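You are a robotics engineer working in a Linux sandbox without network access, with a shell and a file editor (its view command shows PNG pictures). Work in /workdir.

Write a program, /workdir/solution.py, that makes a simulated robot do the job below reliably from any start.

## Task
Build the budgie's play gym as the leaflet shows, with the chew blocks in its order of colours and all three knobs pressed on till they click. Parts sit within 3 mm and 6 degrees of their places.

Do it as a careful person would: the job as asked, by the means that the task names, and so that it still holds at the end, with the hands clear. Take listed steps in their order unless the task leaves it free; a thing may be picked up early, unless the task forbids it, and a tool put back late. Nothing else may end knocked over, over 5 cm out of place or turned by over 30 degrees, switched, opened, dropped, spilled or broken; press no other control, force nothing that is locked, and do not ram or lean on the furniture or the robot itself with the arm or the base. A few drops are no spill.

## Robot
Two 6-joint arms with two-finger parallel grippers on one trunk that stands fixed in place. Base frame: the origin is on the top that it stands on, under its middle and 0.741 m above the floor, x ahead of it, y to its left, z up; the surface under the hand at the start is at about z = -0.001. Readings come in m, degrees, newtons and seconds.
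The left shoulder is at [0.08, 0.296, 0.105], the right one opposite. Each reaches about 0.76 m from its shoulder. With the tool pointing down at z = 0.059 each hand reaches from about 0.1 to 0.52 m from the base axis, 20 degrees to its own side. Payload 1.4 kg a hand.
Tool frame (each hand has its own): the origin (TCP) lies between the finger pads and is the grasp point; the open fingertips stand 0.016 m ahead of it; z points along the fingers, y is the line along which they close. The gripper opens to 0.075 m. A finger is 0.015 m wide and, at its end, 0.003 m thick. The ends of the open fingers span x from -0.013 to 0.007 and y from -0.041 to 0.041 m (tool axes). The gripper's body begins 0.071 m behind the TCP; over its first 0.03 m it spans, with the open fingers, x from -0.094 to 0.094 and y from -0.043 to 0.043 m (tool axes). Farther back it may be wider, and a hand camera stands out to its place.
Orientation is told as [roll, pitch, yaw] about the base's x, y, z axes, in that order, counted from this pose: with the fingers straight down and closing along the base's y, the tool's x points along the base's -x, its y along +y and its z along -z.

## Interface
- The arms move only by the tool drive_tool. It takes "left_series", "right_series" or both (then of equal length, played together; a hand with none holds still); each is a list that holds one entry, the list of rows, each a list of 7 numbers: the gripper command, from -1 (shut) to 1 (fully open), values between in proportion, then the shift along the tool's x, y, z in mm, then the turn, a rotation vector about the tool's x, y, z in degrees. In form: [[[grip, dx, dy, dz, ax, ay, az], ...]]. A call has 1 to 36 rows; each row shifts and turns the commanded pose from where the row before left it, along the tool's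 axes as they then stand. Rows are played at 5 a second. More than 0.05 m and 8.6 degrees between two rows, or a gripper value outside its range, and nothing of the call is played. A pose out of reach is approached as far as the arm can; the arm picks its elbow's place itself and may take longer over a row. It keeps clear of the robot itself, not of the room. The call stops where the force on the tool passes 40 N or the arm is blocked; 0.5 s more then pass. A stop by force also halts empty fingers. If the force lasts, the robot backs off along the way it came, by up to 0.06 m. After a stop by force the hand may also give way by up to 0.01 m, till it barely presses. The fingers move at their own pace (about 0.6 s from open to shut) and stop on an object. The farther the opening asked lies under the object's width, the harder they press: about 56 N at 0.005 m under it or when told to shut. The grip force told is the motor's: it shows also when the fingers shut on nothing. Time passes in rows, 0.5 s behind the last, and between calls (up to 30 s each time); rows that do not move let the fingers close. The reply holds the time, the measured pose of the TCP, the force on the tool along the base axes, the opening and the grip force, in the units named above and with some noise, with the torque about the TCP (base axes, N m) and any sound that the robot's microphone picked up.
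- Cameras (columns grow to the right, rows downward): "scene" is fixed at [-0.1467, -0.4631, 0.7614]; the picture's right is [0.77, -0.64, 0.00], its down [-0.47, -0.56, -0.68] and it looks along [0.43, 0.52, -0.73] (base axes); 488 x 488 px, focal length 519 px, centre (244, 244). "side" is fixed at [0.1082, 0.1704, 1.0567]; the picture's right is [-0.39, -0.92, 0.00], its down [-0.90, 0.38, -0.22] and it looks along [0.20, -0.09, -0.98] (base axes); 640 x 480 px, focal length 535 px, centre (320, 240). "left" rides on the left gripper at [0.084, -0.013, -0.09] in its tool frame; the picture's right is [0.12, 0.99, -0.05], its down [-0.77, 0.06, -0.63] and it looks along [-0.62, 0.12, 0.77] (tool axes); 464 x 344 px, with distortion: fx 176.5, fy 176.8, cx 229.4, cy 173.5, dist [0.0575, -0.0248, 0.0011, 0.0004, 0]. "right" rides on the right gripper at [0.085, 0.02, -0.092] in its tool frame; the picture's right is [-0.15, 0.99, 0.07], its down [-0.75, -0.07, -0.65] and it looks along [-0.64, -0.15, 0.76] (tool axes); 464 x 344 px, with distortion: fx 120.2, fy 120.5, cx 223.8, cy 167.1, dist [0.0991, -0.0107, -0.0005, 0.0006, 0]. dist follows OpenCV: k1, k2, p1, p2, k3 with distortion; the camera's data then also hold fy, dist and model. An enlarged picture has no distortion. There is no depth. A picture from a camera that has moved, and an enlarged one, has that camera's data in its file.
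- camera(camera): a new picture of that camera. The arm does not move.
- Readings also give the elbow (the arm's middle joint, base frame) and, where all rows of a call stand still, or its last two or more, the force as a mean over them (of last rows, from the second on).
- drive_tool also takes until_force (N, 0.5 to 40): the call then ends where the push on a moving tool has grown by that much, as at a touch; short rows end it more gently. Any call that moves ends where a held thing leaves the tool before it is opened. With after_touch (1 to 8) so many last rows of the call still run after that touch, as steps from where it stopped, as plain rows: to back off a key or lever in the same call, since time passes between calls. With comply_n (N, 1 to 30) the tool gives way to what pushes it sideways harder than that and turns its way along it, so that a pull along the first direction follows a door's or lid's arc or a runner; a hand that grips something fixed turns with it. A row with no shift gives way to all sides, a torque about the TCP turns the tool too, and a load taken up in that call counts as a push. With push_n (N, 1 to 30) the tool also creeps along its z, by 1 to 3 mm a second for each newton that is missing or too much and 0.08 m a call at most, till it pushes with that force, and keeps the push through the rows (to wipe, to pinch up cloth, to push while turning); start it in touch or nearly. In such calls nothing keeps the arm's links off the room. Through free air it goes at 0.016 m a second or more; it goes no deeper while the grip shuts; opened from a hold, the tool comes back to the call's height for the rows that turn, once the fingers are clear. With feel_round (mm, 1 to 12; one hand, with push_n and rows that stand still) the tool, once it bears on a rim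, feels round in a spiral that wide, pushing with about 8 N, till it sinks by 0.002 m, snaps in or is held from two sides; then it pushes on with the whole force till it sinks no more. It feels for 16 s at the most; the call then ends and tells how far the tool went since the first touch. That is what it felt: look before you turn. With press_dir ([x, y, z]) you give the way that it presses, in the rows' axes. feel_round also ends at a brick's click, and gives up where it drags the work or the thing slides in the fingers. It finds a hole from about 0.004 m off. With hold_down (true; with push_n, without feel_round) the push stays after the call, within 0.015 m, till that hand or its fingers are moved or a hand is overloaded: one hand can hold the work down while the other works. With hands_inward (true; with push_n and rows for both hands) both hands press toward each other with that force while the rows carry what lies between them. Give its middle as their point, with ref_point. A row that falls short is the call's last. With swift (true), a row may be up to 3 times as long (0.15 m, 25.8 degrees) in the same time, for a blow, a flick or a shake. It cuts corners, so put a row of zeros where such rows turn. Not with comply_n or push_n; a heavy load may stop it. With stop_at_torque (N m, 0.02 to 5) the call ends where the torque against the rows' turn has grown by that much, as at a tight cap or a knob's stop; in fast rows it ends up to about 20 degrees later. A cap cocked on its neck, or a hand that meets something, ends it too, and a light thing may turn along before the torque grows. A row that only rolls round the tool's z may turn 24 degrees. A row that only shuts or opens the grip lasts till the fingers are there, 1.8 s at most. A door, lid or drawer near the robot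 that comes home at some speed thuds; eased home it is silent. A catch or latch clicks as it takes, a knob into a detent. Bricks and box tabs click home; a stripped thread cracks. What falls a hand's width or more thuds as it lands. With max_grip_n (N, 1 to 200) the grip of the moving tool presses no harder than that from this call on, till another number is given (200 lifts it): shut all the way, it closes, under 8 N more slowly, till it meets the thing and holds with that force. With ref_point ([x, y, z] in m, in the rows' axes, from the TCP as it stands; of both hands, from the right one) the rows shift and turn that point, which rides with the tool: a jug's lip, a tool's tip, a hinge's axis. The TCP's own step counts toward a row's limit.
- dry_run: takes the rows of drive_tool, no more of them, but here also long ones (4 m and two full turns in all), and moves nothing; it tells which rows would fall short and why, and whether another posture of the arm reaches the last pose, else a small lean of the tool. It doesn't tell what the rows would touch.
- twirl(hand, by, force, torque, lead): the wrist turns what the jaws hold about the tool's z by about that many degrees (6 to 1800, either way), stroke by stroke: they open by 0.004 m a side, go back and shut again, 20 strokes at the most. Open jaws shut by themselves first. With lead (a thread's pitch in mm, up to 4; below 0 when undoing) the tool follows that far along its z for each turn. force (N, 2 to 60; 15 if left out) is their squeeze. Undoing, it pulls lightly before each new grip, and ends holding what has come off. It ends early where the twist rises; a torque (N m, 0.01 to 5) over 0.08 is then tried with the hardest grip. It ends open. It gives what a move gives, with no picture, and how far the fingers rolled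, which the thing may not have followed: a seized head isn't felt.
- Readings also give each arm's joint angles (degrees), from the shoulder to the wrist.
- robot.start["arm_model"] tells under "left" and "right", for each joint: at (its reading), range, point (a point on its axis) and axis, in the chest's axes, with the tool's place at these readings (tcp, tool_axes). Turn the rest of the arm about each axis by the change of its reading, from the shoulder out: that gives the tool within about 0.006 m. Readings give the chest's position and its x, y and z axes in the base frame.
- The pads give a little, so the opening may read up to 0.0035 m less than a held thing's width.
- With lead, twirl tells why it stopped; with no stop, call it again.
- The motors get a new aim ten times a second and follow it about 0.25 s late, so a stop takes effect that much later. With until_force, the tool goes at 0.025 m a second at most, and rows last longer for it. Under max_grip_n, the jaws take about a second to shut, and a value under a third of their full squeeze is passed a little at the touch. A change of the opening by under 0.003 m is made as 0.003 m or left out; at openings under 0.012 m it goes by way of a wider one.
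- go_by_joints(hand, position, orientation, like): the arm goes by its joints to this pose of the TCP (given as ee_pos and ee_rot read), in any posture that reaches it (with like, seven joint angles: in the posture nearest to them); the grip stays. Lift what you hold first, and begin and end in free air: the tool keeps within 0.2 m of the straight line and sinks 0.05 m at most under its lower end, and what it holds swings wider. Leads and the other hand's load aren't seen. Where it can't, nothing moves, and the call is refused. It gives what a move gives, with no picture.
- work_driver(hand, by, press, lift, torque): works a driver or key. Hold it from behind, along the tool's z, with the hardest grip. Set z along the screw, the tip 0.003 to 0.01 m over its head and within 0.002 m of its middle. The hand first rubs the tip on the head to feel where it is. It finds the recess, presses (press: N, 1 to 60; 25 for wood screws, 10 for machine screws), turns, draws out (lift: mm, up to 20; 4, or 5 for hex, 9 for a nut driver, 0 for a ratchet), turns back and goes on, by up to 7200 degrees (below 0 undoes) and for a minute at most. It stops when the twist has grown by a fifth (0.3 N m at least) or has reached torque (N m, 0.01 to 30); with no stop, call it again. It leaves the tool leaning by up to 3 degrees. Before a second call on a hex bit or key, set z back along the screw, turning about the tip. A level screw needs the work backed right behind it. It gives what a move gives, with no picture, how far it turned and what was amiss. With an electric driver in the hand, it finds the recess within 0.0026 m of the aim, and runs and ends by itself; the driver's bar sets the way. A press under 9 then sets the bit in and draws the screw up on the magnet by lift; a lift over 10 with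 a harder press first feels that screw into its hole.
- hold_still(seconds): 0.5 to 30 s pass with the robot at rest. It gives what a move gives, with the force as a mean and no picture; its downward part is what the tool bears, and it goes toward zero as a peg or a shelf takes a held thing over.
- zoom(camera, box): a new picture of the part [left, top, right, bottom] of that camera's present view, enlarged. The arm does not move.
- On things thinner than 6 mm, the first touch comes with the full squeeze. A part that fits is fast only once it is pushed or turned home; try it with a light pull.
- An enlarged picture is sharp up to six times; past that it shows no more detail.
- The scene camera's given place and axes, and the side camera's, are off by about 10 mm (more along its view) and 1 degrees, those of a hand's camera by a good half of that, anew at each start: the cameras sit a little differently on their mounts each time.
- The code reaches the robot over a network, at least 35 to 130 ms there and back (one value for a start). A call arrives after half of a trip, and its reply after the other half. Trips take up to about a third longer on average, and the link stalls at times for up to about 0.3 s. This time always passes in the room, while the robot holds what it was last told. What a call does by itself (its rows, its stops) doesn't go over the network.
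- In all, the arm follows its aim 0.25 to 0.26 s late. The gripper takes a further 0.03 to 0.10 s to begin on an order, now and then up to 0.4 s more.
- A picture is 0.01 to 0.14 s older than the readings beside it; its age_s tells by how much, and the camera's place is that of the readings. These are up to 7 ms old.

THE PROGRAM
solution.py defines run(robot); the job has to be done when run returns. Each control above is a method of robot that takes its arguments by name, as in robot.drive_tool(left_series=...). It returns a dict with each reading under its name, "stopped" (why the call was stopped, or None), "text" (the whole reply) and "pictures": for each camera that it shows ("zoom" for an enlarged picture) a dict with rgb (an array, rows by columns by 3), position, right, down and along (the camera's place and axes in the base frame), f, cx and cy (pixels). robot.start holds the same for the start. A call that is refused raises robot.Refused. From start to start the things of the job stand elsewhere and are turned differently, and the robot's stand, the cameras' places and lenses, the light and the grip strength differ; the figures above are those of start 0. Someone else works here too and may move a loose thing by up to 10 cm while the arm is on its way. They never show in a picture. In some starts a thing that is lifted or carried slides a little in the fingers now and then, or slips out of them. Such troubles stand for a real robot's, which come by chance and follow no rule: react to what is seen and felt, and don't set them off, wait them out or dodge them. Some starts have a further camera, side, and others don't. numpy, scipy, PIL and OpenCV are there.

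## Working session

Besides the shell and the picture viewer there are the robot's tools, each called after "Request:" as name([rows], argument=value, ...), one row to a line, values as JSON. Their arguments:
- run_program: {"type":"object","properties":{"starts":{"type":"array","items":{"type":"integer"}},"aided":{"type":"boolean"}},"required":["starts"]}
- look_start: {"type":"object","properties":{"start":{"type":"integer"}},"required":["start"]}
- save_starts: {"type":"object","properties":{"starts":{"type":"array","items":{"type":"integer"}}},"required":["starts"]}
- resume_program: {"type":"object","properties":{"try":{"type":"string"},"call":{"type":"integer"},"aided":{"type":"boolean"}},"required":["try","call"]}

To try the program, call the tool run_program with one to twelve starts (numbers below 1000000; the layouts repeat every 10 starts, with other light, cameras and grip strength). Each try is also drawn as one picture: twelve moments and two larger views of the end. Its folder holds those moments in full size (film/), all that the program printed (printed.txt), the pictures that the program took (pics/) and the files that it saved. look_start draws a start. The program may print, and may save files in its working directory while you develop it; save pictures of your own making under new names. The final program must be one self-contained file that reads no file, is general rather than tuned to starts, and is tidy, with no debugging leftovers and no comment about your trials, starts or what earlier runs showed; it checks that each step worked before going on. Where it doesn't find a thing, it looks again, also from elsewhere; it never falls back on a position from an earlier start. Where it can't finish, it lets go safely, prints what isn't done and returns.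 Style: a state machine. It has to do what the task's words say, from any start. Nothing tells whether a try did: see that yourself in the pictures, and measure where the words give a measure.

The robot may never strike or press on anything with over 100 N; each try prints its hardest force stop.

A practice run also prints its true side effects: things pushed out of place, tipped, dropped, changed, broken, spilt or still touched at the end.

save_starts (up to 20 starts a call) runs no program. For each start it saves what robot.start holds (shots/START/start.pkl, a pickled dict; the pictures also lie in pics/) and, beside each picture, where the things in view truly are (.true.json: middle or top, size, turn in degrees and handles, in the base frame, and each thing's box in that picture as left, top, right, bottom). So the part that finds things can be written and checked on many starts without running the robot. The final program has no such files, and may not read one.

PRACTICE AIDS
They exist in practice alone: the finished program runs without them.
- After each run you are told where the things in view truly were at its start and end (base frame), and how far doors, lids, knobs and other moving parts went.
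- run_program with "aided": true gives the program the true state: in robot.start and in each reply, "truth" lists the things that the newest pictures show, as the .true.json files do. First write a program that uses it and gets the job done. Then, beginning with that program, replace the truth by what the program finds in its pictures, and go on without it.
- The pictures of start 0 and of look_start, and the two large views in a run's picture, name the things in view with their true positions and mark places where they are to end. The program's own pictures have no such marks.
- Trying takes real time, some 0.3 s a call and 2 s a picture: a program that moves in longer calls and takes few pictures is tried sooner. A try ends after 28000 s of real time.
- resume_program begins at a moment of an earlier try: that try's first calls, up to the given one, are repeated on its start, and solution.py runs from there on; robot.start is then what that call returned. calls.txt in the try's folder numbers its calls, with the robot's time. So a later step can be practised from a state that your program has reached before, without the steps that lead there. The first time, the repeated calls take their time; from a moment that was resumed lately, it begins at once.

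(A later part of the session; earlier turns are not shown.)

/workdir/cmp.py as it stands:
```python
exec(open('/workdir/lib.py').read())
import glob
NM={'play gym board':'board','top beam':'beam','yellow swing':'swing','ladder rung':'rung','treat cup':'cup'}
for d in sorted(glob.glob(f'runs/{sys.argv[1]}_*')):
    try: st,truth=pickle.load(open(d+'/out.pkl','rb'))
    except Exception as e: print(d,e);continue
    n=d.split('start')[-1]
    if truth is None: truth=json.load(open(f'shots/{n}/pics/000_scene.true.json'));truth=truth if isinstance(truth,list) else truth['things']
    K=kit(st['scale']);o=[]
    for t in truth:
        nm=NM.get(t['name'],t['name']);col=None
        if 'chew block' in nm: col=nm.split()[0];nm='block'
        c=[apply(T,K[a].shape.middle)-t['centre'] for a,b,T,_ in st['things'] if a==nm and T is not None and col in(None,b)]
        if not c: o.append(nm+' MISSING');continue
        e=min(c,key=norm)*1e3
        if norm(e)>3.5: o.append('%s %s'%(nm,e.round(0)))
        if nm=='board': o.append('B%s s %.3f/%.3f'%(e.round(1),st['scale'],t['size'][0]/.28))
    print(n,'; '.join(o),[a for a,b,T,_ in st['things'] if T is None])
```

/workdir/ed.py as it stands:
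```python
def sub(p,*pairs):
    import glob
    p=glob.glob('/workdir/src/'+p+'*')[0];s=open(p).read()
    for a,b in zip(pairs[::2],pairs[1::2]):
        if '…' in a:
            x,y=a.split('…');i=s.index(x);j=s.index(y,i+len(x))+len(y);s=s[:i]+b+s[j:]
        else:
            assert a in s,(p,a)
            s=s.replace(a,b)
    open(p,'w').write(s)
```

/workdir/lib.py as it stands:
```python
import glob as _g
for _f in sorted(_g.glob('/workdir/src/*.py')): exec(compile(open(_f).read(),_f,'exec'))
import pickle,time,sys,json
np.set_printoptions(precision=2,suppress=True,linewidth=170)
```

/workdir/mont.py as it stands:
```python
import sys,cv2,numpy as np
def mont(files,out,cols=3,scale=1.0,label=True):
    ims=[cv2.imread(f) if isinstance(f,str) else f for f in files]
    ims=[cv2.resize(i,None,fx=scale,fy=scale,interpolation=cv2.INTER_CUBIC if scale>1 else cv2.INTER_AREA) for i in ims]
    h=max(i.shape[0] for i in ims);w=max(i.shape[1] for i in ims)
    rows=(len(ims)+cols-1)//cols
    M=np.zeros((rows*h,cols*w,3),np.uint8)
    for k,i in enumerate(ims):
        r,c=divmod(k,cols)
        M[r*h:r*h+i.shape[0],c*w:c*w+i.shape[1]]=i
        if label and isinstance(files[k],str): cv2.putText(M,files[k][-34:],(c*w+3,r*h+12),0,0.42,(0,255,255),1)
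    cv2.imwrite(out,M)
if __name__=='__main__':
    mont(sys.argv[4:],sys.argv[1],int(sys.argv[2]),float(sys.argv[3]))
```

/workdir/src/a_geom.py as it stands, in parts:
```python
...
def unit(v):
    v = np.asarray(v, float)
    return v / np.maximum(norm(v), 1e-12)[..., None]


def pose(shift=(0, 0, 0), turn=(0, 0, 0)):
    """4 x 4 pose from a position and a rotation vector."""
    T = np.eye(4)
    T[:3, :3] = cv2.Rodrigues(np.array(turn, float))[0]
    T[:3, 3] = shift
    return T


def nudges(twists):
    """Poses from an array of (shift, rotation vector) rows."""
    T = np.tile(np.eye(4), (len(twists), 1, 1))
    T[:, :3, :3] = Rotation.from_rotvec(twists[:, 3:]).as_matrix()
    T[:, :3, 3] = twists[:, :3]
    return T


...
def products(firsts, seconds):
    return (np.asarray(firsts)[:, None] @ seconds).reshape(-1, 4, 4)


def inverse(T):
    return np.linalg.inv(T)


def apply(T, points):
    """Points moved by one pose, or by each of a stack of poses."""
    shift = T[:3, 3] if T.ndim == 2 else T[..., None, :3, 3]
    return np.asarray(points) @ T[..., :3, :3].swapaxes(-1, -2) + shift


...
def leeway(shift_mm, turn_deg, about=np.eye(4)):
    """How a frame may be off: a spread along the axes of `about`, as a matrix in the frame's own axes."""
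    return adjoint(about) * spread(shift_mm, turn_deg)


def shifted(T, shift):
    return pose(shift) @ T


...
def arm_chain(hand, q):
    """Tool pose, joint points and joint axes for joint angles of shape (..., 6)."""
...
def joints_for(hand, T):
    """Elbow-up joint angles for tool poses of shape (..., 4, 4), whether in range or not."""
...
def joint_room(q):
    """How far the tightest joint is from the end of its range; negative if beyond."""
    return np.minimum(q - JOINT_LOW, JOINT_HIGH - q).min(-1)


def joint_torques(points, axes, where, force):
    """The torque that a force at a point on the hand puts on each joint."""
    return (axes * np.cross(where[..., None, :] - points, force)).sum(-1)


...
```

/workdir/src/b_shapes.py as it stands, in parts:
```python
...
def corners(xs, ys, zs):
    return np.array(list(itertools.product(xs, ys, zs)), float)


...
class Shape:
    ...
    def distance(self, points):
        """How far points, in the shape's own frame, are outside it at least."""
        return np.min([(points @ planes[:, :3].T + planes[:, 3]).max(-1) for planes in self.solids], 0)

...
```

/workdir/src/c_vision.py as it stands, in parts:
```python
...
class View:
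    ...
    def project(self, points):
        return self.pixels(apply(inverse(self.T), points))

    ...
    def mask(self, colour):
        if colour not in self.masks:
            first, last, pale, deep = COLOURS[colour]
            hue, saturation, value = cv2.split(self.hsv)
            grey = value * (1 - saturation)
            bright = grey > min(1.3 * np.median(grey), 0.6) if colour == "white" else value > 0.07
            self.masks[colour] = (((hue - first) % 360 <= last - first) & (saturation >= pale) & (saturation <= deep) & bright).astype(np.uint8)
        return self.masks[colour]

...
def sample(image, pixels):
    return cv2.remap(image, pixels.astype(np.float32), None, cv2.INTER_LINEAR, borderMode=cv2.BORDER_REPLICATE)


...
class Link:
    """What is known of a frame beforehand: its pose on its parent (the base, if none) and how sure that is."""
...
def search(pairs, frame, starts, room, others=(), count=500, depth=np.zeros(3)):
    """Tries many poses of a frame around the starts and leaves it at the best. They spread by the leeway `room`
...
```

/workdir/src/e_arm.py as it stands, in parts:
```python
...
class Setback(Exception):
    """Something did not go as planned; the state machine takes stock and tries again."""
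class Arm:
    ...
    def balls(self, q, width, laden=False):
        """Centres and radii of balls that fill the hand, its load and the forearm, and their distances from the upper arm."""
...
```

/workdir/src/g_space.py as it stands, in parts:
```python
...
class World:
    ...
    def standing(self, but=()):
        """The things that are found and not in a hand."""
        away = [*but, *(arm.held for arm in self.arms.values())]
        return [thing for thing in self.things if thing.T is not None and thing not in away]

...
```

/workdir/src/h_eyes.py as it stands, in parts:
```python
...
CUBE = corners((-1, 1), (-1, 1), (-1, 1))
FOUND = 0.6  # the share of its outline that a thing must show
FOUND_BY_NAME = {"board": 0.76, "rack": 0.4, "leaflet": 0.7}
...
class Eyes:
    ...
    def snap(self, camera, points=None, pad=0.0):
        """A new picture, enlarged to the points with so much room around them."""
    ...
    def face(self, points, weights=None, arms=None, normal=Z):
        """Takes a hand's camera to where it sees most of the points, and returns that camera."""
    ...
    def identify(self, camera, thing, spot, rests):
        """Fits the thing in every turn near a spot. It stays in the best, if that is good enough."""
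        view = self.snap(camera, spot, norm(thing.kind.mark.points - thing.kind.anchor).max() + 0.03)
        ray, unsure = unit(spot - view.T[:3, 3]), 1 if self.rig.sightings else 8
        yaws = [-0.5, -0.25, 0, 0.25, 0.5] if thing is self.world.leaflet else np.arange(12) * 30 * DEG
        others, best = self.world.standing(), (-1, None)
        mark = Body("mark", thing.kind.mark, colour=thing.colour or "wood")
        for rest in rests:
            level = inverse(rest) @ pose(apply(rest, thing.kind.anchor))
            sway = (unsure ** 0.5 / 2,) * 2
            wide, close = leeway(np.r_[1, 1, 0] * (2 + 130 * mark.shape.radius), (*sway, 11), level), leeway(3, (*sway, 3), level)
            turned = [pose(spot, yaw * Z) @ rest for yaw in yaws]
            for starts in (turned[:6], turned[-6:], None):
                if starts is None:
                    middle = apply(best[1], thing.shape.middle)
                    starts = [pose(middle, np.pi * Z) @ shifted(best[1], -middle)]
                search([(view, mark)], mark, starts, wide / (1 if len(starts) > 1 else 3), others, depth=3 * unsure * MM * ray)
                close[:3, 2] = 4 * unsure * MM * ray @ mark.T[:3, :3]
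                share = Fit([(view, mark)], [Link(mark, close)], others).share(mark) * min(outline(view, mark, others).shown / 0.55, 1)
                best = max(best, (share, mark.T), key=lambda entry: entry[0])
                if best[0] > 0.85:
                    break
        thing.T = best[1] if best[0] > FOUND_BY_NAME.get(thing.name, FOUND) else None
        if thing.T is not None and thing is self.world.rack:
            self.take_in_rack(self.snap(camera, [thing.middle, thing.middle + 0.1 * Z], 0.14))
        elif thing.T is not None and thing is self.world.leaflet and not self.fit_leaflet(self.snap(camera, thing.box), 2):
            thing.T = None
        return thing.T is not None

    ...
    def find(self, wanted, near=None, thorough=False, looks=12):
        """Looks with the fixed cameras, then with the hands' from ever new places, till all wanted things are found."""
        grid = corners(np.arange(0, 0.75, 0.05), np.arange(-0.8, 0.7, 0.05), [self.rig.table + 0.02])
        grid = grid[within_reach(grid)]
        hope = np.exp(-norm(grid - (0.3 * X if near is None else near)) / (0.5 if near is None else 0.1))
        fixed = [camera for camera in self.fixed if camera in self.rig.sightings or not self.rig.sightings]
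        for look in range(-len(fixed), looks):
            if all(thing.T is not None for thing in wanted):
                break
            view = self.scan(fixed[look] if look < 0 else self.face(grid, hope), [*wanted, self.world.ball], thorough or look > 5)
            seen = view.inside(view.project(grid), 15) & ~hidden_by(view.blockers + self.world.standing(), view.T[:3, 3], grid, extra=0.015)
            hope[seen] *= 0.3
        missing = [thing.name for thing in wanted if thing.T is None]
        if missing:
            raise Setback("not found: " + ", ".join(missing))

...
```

```bash
cd /workdir && sed -i "s/st,truth=pickle.load(open(d+'\/out.pkl','rb'))/st,truth=pickle.load(open(d+'\/out.pkl','rb'))[:2]/" cmp.py; python3 - <<'E'
from mont import mont
f=[f'runs/015_start130/fits/{i:04d}_0.jpg' for i in (26,29,44,45)]+[f'runs/015_start131/fits/{i:04d}_0.jpg' for i in (23,38,39,48,133,205)]
mont(f,'v/a.png',5,.85,False)
E
```

```text
(no output)
```

View /workdir/v/a.png

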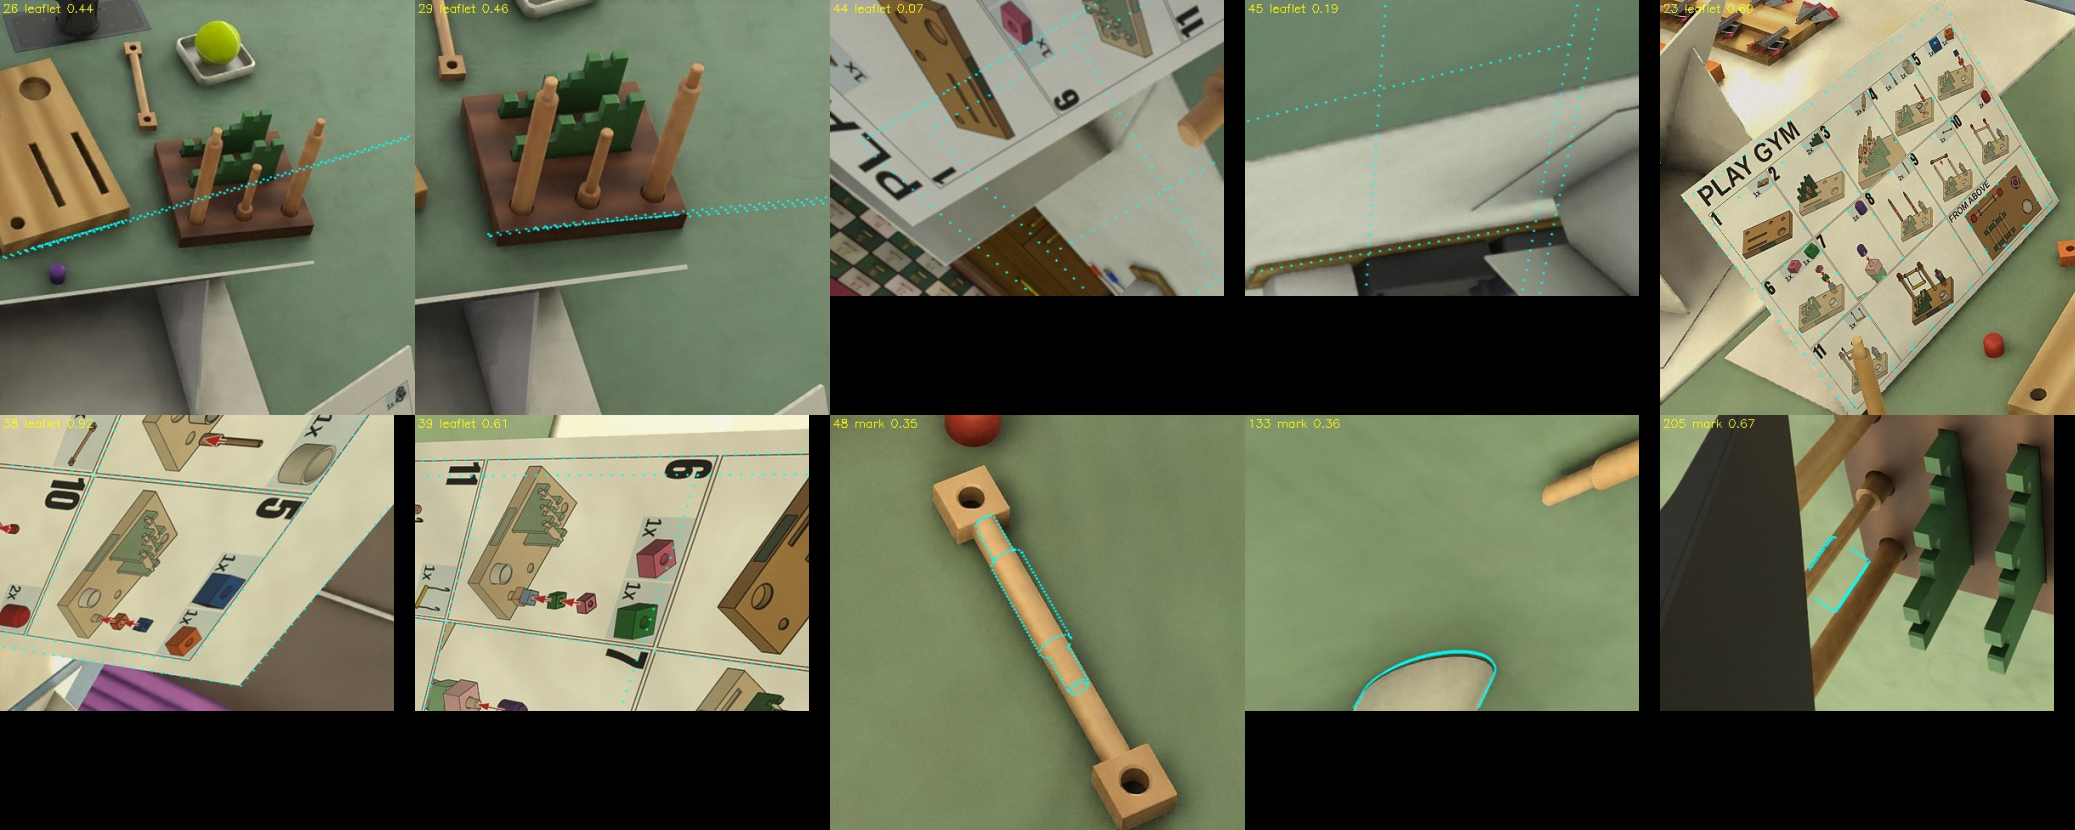

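```bash
cd /workdir && python3 - <<'E'
from ed import sub
sub('c','''            grey = value * (1 - saturation)
            bright = grey > min(1.3 * np.median(grey), 0.6) if colour == "white" else value > 0.07
            self.masks[colour] = (((hue - first) % 360 <= last - first) & (saturation >= pale) & (saturation <= deep) & bright).astype(np.uint8)''',
'''            mask = ((hue - first) % 360 <= last - first) & (saturation >= pale) & (saturation <= deep) & (value > 0.07)
            if colour == "white":
                grey = value * (1 - saturation)
                mask &= (grey > min(1.3 * np.median(grey), 0.6)) & ((saturation < 0.15) | (np.abs(hue - 124) > 46))
            self.masks[colour] = mask.astype(np.uint8)''')
sub('h','''        elif thing.T is not None and thing is self.world.leaflet and…    def scan(self''','''        elif thing.T is not None and thing is self.world.leaflet:
            self.take_in_leaflet(self.snap(camera, thing.box))
        return thing.T is not None

    def take_in_leaflet(self, view):
        """Makes sure that the whole sheet stands where one of its pictures was found."""
        leaflet, others = self.world.leaflet, self.world.standing()
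        room = leeway(2, (0.3, 0.3, 3), pose(leaflet.kind.anchor))
        search([(view, leaflet)], leaflet, [leaflet.T], room, others)
        share = Fit([(view, leaflet)], [Link(leaflet, 2 * room)], others, (0.2, 0.1, 0)).share(leaflet)
        if share < 0.5 or unit(view.T[:3, 3] - leaflet.middle) @ (leaflet.T @ PAGE)[:3, 2] < 0.35:
            leaflet.T = None

    def read_step(self, places):
        """How well each pair of colours, lower by upper, matches the four blocks printed in one step of the leaflet."""
        leaflet, (u, v) = self.world.leaflet, np.rint(np.mean(places, (0, 1))) - 45
        page = apply(leaflet.T, apply(PAGE, corners(u + np.arange(91), v + np.arange(91), [0])) * self.world.scale * MM).reshape(91, 91, 3)
        view = self.snap(self.face(page[15::30, 15::30].reshape(-1, 3), normal=(leaflet.T @ PAGE)[:3, 2]), page[::90, ::90])
        masks = np.array([cv2.blur(sample(view.mask(colour), view.project(page)).astype(float), (9, 9)) for colour in BLOCK_COLOURS])
        lower, upper = (np.prod([masks[:, i - 20:i + 21, j - 20:j + 21] + 0.05 for i, j in np.rint(np.subtract(pair, (u, v))).astype(int)], 0)
                        for pair in places)
        return (lower[:, None] * upper).max((2, 3)) ** 0.25

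    def read_order(self):
        """The blocks' colours from the bottom up."""
        orders, scores = np.array(list(itertools.permutations(range(4)))), 0
        for _ in range(5):
            first, second = (self.read_step(places) for places in PRINTED_BLOCKS)
            scores += first[orders[:, 0], orders[:, 1]] + second[orders[:, 2], orders[:, 3]]
            log('READ',np.sort(first.ravel())[-2:],np.sort(second.ravel())[-2:],np.sort(scores)[-2:])
            if np.diff(np.sort(scores))[-1] > 0.18:
                return [BLOCK_COLOURS[i] for i in orders[scores.argmax()]]
        raise Setback("the leaflet's order of colours could not be read")

    def scan(self''',
'''# On the page, for each step…152.5))))
''','''# Where each of the two steps with blocks shows its lower and its upper block on the page: in its list and in its picture.
PRINTED_BLOCKS = ((((191, 260), (185.5, 225.5)), ((163.5, 260), (185.5, 238))),
                  (((-132.5, 172), (-138, 140.5)), ((-160, 172), (-138, 152.5))))
''',"shown / 0.55, 1)","shown / 0.65, 1)","FOUND = 0.6 ","FOUND = 0.62 ",
"            hope[seen] *= 0.3","            hope[seen] *= np.interp(unit(view.T[:3, 3] - grid[seen])[:, 2], (0.3, 0.6), (0.9, 0.1))")
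E
cat > src/i_plan.py <<'E'


# ---------------------------------------------------------------- planning grips

STANDOFF = 0.035
PICK_SLACK, RELEASE_SLACK = 0.014, 0.008


@dataclass
class Berth:
    """Where a part is taken from or put: the poses that will do there, at what cost, how far it has to
    be lifted to come free, and how hard it has to be pressed in."""
    poses: np.ndarray
    rise: float
    push: float = 0.0
    costs: np.ndarray = 0.0
    hosts: tuple = ()


@dataclass
class Plan:
    cost: float
    arm: Arm = None
    part: Thing = None
    grip: Grip = None
    hold: np.ndarray = None
    stopover: np.ndarray = None


def leaning_on(hand, q, point, force):
    """The change of the commanded joints that makes a resting hand press with a force at a point."""
    _, points, axes = arm_chain(hand, q)
    return joint_torques(points, axes, point, force) / STIFFNESS


class Planner:
    def __init__(self, world):
        self.world = world

    def berth_of(self, part, T=None):
        rise = 0.035 if T is None and part.base else 0.02
        return Berth((part.T if T is None else T) @ part.kind.symmetries, rise)

    def rate(self, arm, part, berth, holds, widths, slack):
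        """What it costs to have the part in each pose of the berth (columns) with each hold (rows)."""
        tools = products(berth.poses, inverse(holds))
        placed, widths = np.repeat(berth.poses, len(holds), 0), np.tile(widths, len(berth.poses))
        stages = np.array([tools, tools @ pose(-0.025 * Z), shifted(tools, berth.rise * Z)])
        q = joints_for(arm.hand, stages)
        costs, live = np.full(len(tools), np.inf), np.flatnonzero((joint_room(q).min(0) > -3 * DEG) & (tools[:, 2, 2] < 0.1))
        if len(live):
            q, widths = q[:, live], widths[live]
            pressing = q[0] + leaning_on(arm.hand, q[0], tools[live, :3, 3], -berth.push * Z)
            room = arm.room(np.array([*q, pressing])).min(0) / DEG
            obstacles = self.world.obstacles([part, *berth.hosts])
            gaps, heights = self.world.gaps(arm, q.reshape(-1, 6), np.r_[widths + slack, widths + slack, widths], obstacles)
            gap = np.minimum(gaps, heights + 5 * MM).reshape(3, -1).min(0)
            centres, radii, _ = arm.balls(q[0], widths + 2 * PICK_SLACK)
            for body, T in ((part, placed[live]), *((host, host.T) for host in berth.hosts)):
                gap = np.minimum(gap, (body.shape.distance(apply(inverse(T), centres)) - radii).min(1) + (body is not part) * 4 * MM)
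            costs[live] = np.where((room > 1) & (gap > 0.5 * MM), 3 * np.exp(-np.abs(room) / 6) + 6 * np.exp(-np.abs(gap) / (3 * MM))
                                   + 0.8 * q[0, :, 4] ** 2 + 0.15 * q[0, :, 5] ** 2 + np.exp((30 - q[0, :, 2] / DEG) / 20), np.inf)
        return costs.reshape(len(berth.poses), -1).T + berth.costs

    def table(self, part, berth, slack):
        """For each arm, the cost of each grip in each pose of the berth."""
        holds, widths = inverse(np.array([grip.T for grip in part.kind.grips])), np.array([grip.width for grip in part.kind.grips])
        return np.array([self.rate(arm, part, berth, holds, widths, slack) for arm in self.world.arms.values()])

    def plan(self, part, berth, shun):
        """The cheapest way to get a part to its berth: at once, or by way of a free place on the table."""
        start = self.berth_of(part)
        own = np.array([grip.cost for grip in part.kind.grips])
        picks = self.table(part, start, PICK_SLACK) + own[:, None]
        picks += CHANCE.uniform(0, shun, picks.shape[:2])[..., None] + CHANCE.uniform(0, shun, picks.shape)
        puts = self.table(part, berth, RELEASE_SLACK).min(2)

        def best(onward, stopover=None):
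            total = picks + onward[..., None]
            a, g, k = np.unravel_index(total.argmin(), total.shape)
            grip = part.kind.grips[g]
            return Plan(total[a, g, k], self.world.arms[HANDS[a]], part, grip, inverse(start.poses[k] @ grip.T) @ part.T, stopover)

        plans = [best(puts)]
        if plans[0].cost > 7 and np.isfinite(picks).any():
            for T in self.free_places(part):
                there = self.table(part, self.berth_of(part, T), PICK_SLACK).min(2)
                plans.append(best(there + 3 + min((there + own + puts).min(), 40 - 10 * T[2, :3] @ berth.poses[0][2, :3]), T))
                if len(plans) > 12 and min(plan.cost for plan in plans) < 6 + len(plans) / 3:
                    break
        return min(plans, key=lambda plan: plan.cost)

    def free_places(self, part, count=60):
        """Poses in which the part could lie on the table, well clear of everything."""
        spots = np.c_[CHANCE.uniform(0.12, 0.52, 3000), CHANCE.normal(0, 0.16, 3000), np.full(3000, self.world.rig.table)]
        poses = nudges(np.c_[spots, np.outer(CHANCE.uniform(-np.pi, np.pi, 3000), Z)])
        rests = [T for T in part.kind.rests if T[2, 2] > -0.5]
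        poses = poses @ np.array(rests)[np.maximum(CHANCE.integers(-1, len(rests), 3000), 0)]
        points = apply(poses, part.shape.skin[::1 + len(part.shape.skin) // 30])
        gaps = np.min([body.shape.distance(apply(inverse(body.T), points)).min(1) for body in self.world.obstacles([part])], 0)
        return poses[gaps > 0.025][:count]
E
```

```text
(no output)
```

```bash
cd /workdir && ls && wc -l src/*.py && cat solution.py lib.py hooks.py off.py ed.py
```

```text
boardfits.pkl
boardfits2.pkl
cmp.py
colstat.py
dev0.py
dev1.py
devv.py
ed.py
finit.pkl
fl.sh
hooks.py
kin.pkl
lib.py
m.sh
mont.py
o1
o2
off.py
old
pics
runs
shots
solution.py
src
start0
v
views.pkl
  188 src/a_geom.py
  239 src/b_shapes.py
  303 src/c_vision.py
   79 src/d_rig.py
  136 src/e_arm.py
   93 src/f_parts.py
  109 src/g_space.py
  240 src/h_eyes.py
  101 src/i_plan.py
   37 src/z_job.py
 1525 total
exec(open('/workdir/lib.py').read());exec(open('/workdir/hooks.py').read())
def run(robot):
    n=int(os.getcwd().split('start')[-1])
    spy=Spy(robot,side=n%3==0);job=Job(spy)
    try:
        job.wake();log('woke');job.calibrate()
    except Setback as e: print('SETBACK',e)
    pickle.dump((state(job),spy.truth,CLK),open('out.pkl','wb'))
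    print('clock',CLK,'real %.0f'%(time.time()-T0),'cpu %.0f'%time.process_time(),'scale %.4f table %.4f'%(job.rig.scale,job.rig.table),[len(v) for k,v in job.rig.sightings.items()],getattr(job,'order',0))
import glob as _g
for _f in sorted(_g.glob('/workdir/src/*.py')): exec(compile(open(_f).read(),_f,'exec'))
import pickle,time,sys,json
np.set_printoptions(precision=2,suppress=True,linewidth=170)
import os
T0=time.time();LOG=[];NF=[0]
os.makedirs('fits',exist_ok=True)
def overlay(view,bodies,others=(),fit=None):
    im=view.rgb[:,:,::-1].copy()
    for b in bodies:
        if b.T is None: continue
        l=outline(view,b,others,count=160)
        for p in l.pixels: cv2.circle(im,tuple(np.rint(p*8).astype(int)),6,(255,255,0),-1,cv2.LINE_AA,3)
    return im
_fit=Fit.__init__
def fit_init(self,pairs,links,others=(),*a,**k):
    _fit(self,pairs,links,others,*a,**k)
    who=sys._getframe(1).f_code.co_name
    if who in('take_in_rack',): return
    NF[0]+=1
    views=list(dict.fromkeys(v for v,b in pairs));bodies=list(dict.fromkeys(b for v,b in pairs))
    txt=' '.join('%s %.2f'%(b.name,self.share(b)) for b in bodies)
    log('  fit',NF[0],who,txt)
    for i,v in enumerate(views):
        im=overlay(v,[b for vv,b in pairs if vv is v],others)
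        cv2.putText(im,'%d %s'%(NF[0],txt),(3,14),0,.45,(0,255,255),1)
        cv2.imwrite('fits/%04d_%d.jpg'%(NF[0],i),im,[cv2.IMWRITE_JPEG_QUALITY,88])
Fit.__init__=fit_init
LF=open('log.txt','w');CLK=[0,0]
def log(*a): print('%4d %6.1f'%(CLK[1],CLK[0]),*a,file=LF,flush=True)
class Spy:
    def __init__(s,robot,side=True):
        s._r=robot;s.start=dict(robot.start);s.Refused=robot.Refused
        if not side: s.start['pictures']={k:v for k,v in s.start['pictures'].items() if k!='side'}
        s.truth=robot.start.get('truth')
    def __getattr__(s,n):
        def f(**k):
            r=getattr(s._r,n)(**k);CLK[1]+=1;CLK[0]=r.get('clock',CLK[0])
            if r.get('stopped'): log('STOPPED',r['stopped'])
            return r
        return f
def state(job):
    w=job.world
    return dict(known=job.rig.known,sightings=job.rig.sightings,scale=w.scale,lenses=job.eyes.lenses,
        things=[(t.name,t.colour,t.T,None if t.base is None else w.things.index(t.base)) for t in w.things],
        arms={h:{k:v for k,v in a.__dict__.items() if k not in('robot','rig','held','reply')} for h,a in job.arms.items()},
        job={k:v for k,v in job.__dict__.items() if k in('order',)})
exec(open('/workdir/lib.py').read())
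from mont import mont
import glob,os
class Fake:
    def __init__(s,st):
        s.start=dict(pickle.load(open('/workdir/shots/0/start.pkl','rb')));s.start['pictures']=st['lenses']
def restore(job,st):
    job.rig.known=st['known'];job.rig.sightings=st['sightings'];job.world.rescale();w=job.world
    for t,(n,c,T,b,*more) in zip(w.things,st['things']):
        t.T=T;t.base=None if b is None else w.things[b]
        if more: t.__dict__.update(more[0])
    for h,a in job.arms.items(): a.__dict__.update(st['arms'][h])
    job.eyes.lenses=st['lenses'];job.__dict__.update(st['job'])
    return job
def load(d):
    st=pickle.load(open(f'/workdir/runs/{d}/out.pkl','rb'))[0]
    return restore(Job(Fake(st)),st)
def pic(f):
    p=json.load(open(f.replace('.png','.json')));p['rgb']=cv2.imread(f)[:,:,::-1].copy();return p
def overlay(view,bodies,others=()):
    im=view.rgb[:,:,::-1].copy()
    for b in bodies:
        if b.T is None: continue
        for p in outline(view,b,others,count=160).pixels: cv2.circle(im,tuple(np.rint(p*8).astype(int)),6,(255,255,0),-1,cv2.LINE_AA,3)
    return im
def sub(p,*pairs):
    import glob
    p=glob.glob('/workdir/src/'+p+'*')[0];s=open(p).read()
    for a,b in zip(pairs[::2],pairs[1::2]):
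        if '…' in a:
            x,y=a.split('…');i=s.index(x);j=s.index(y,i+len(x))+len(y);s=s[:i]+b+s[j:]
        else:
            assert a in s,(p,a)
            s=s.replace(a,b)
    open(p,'w').write(s)
```

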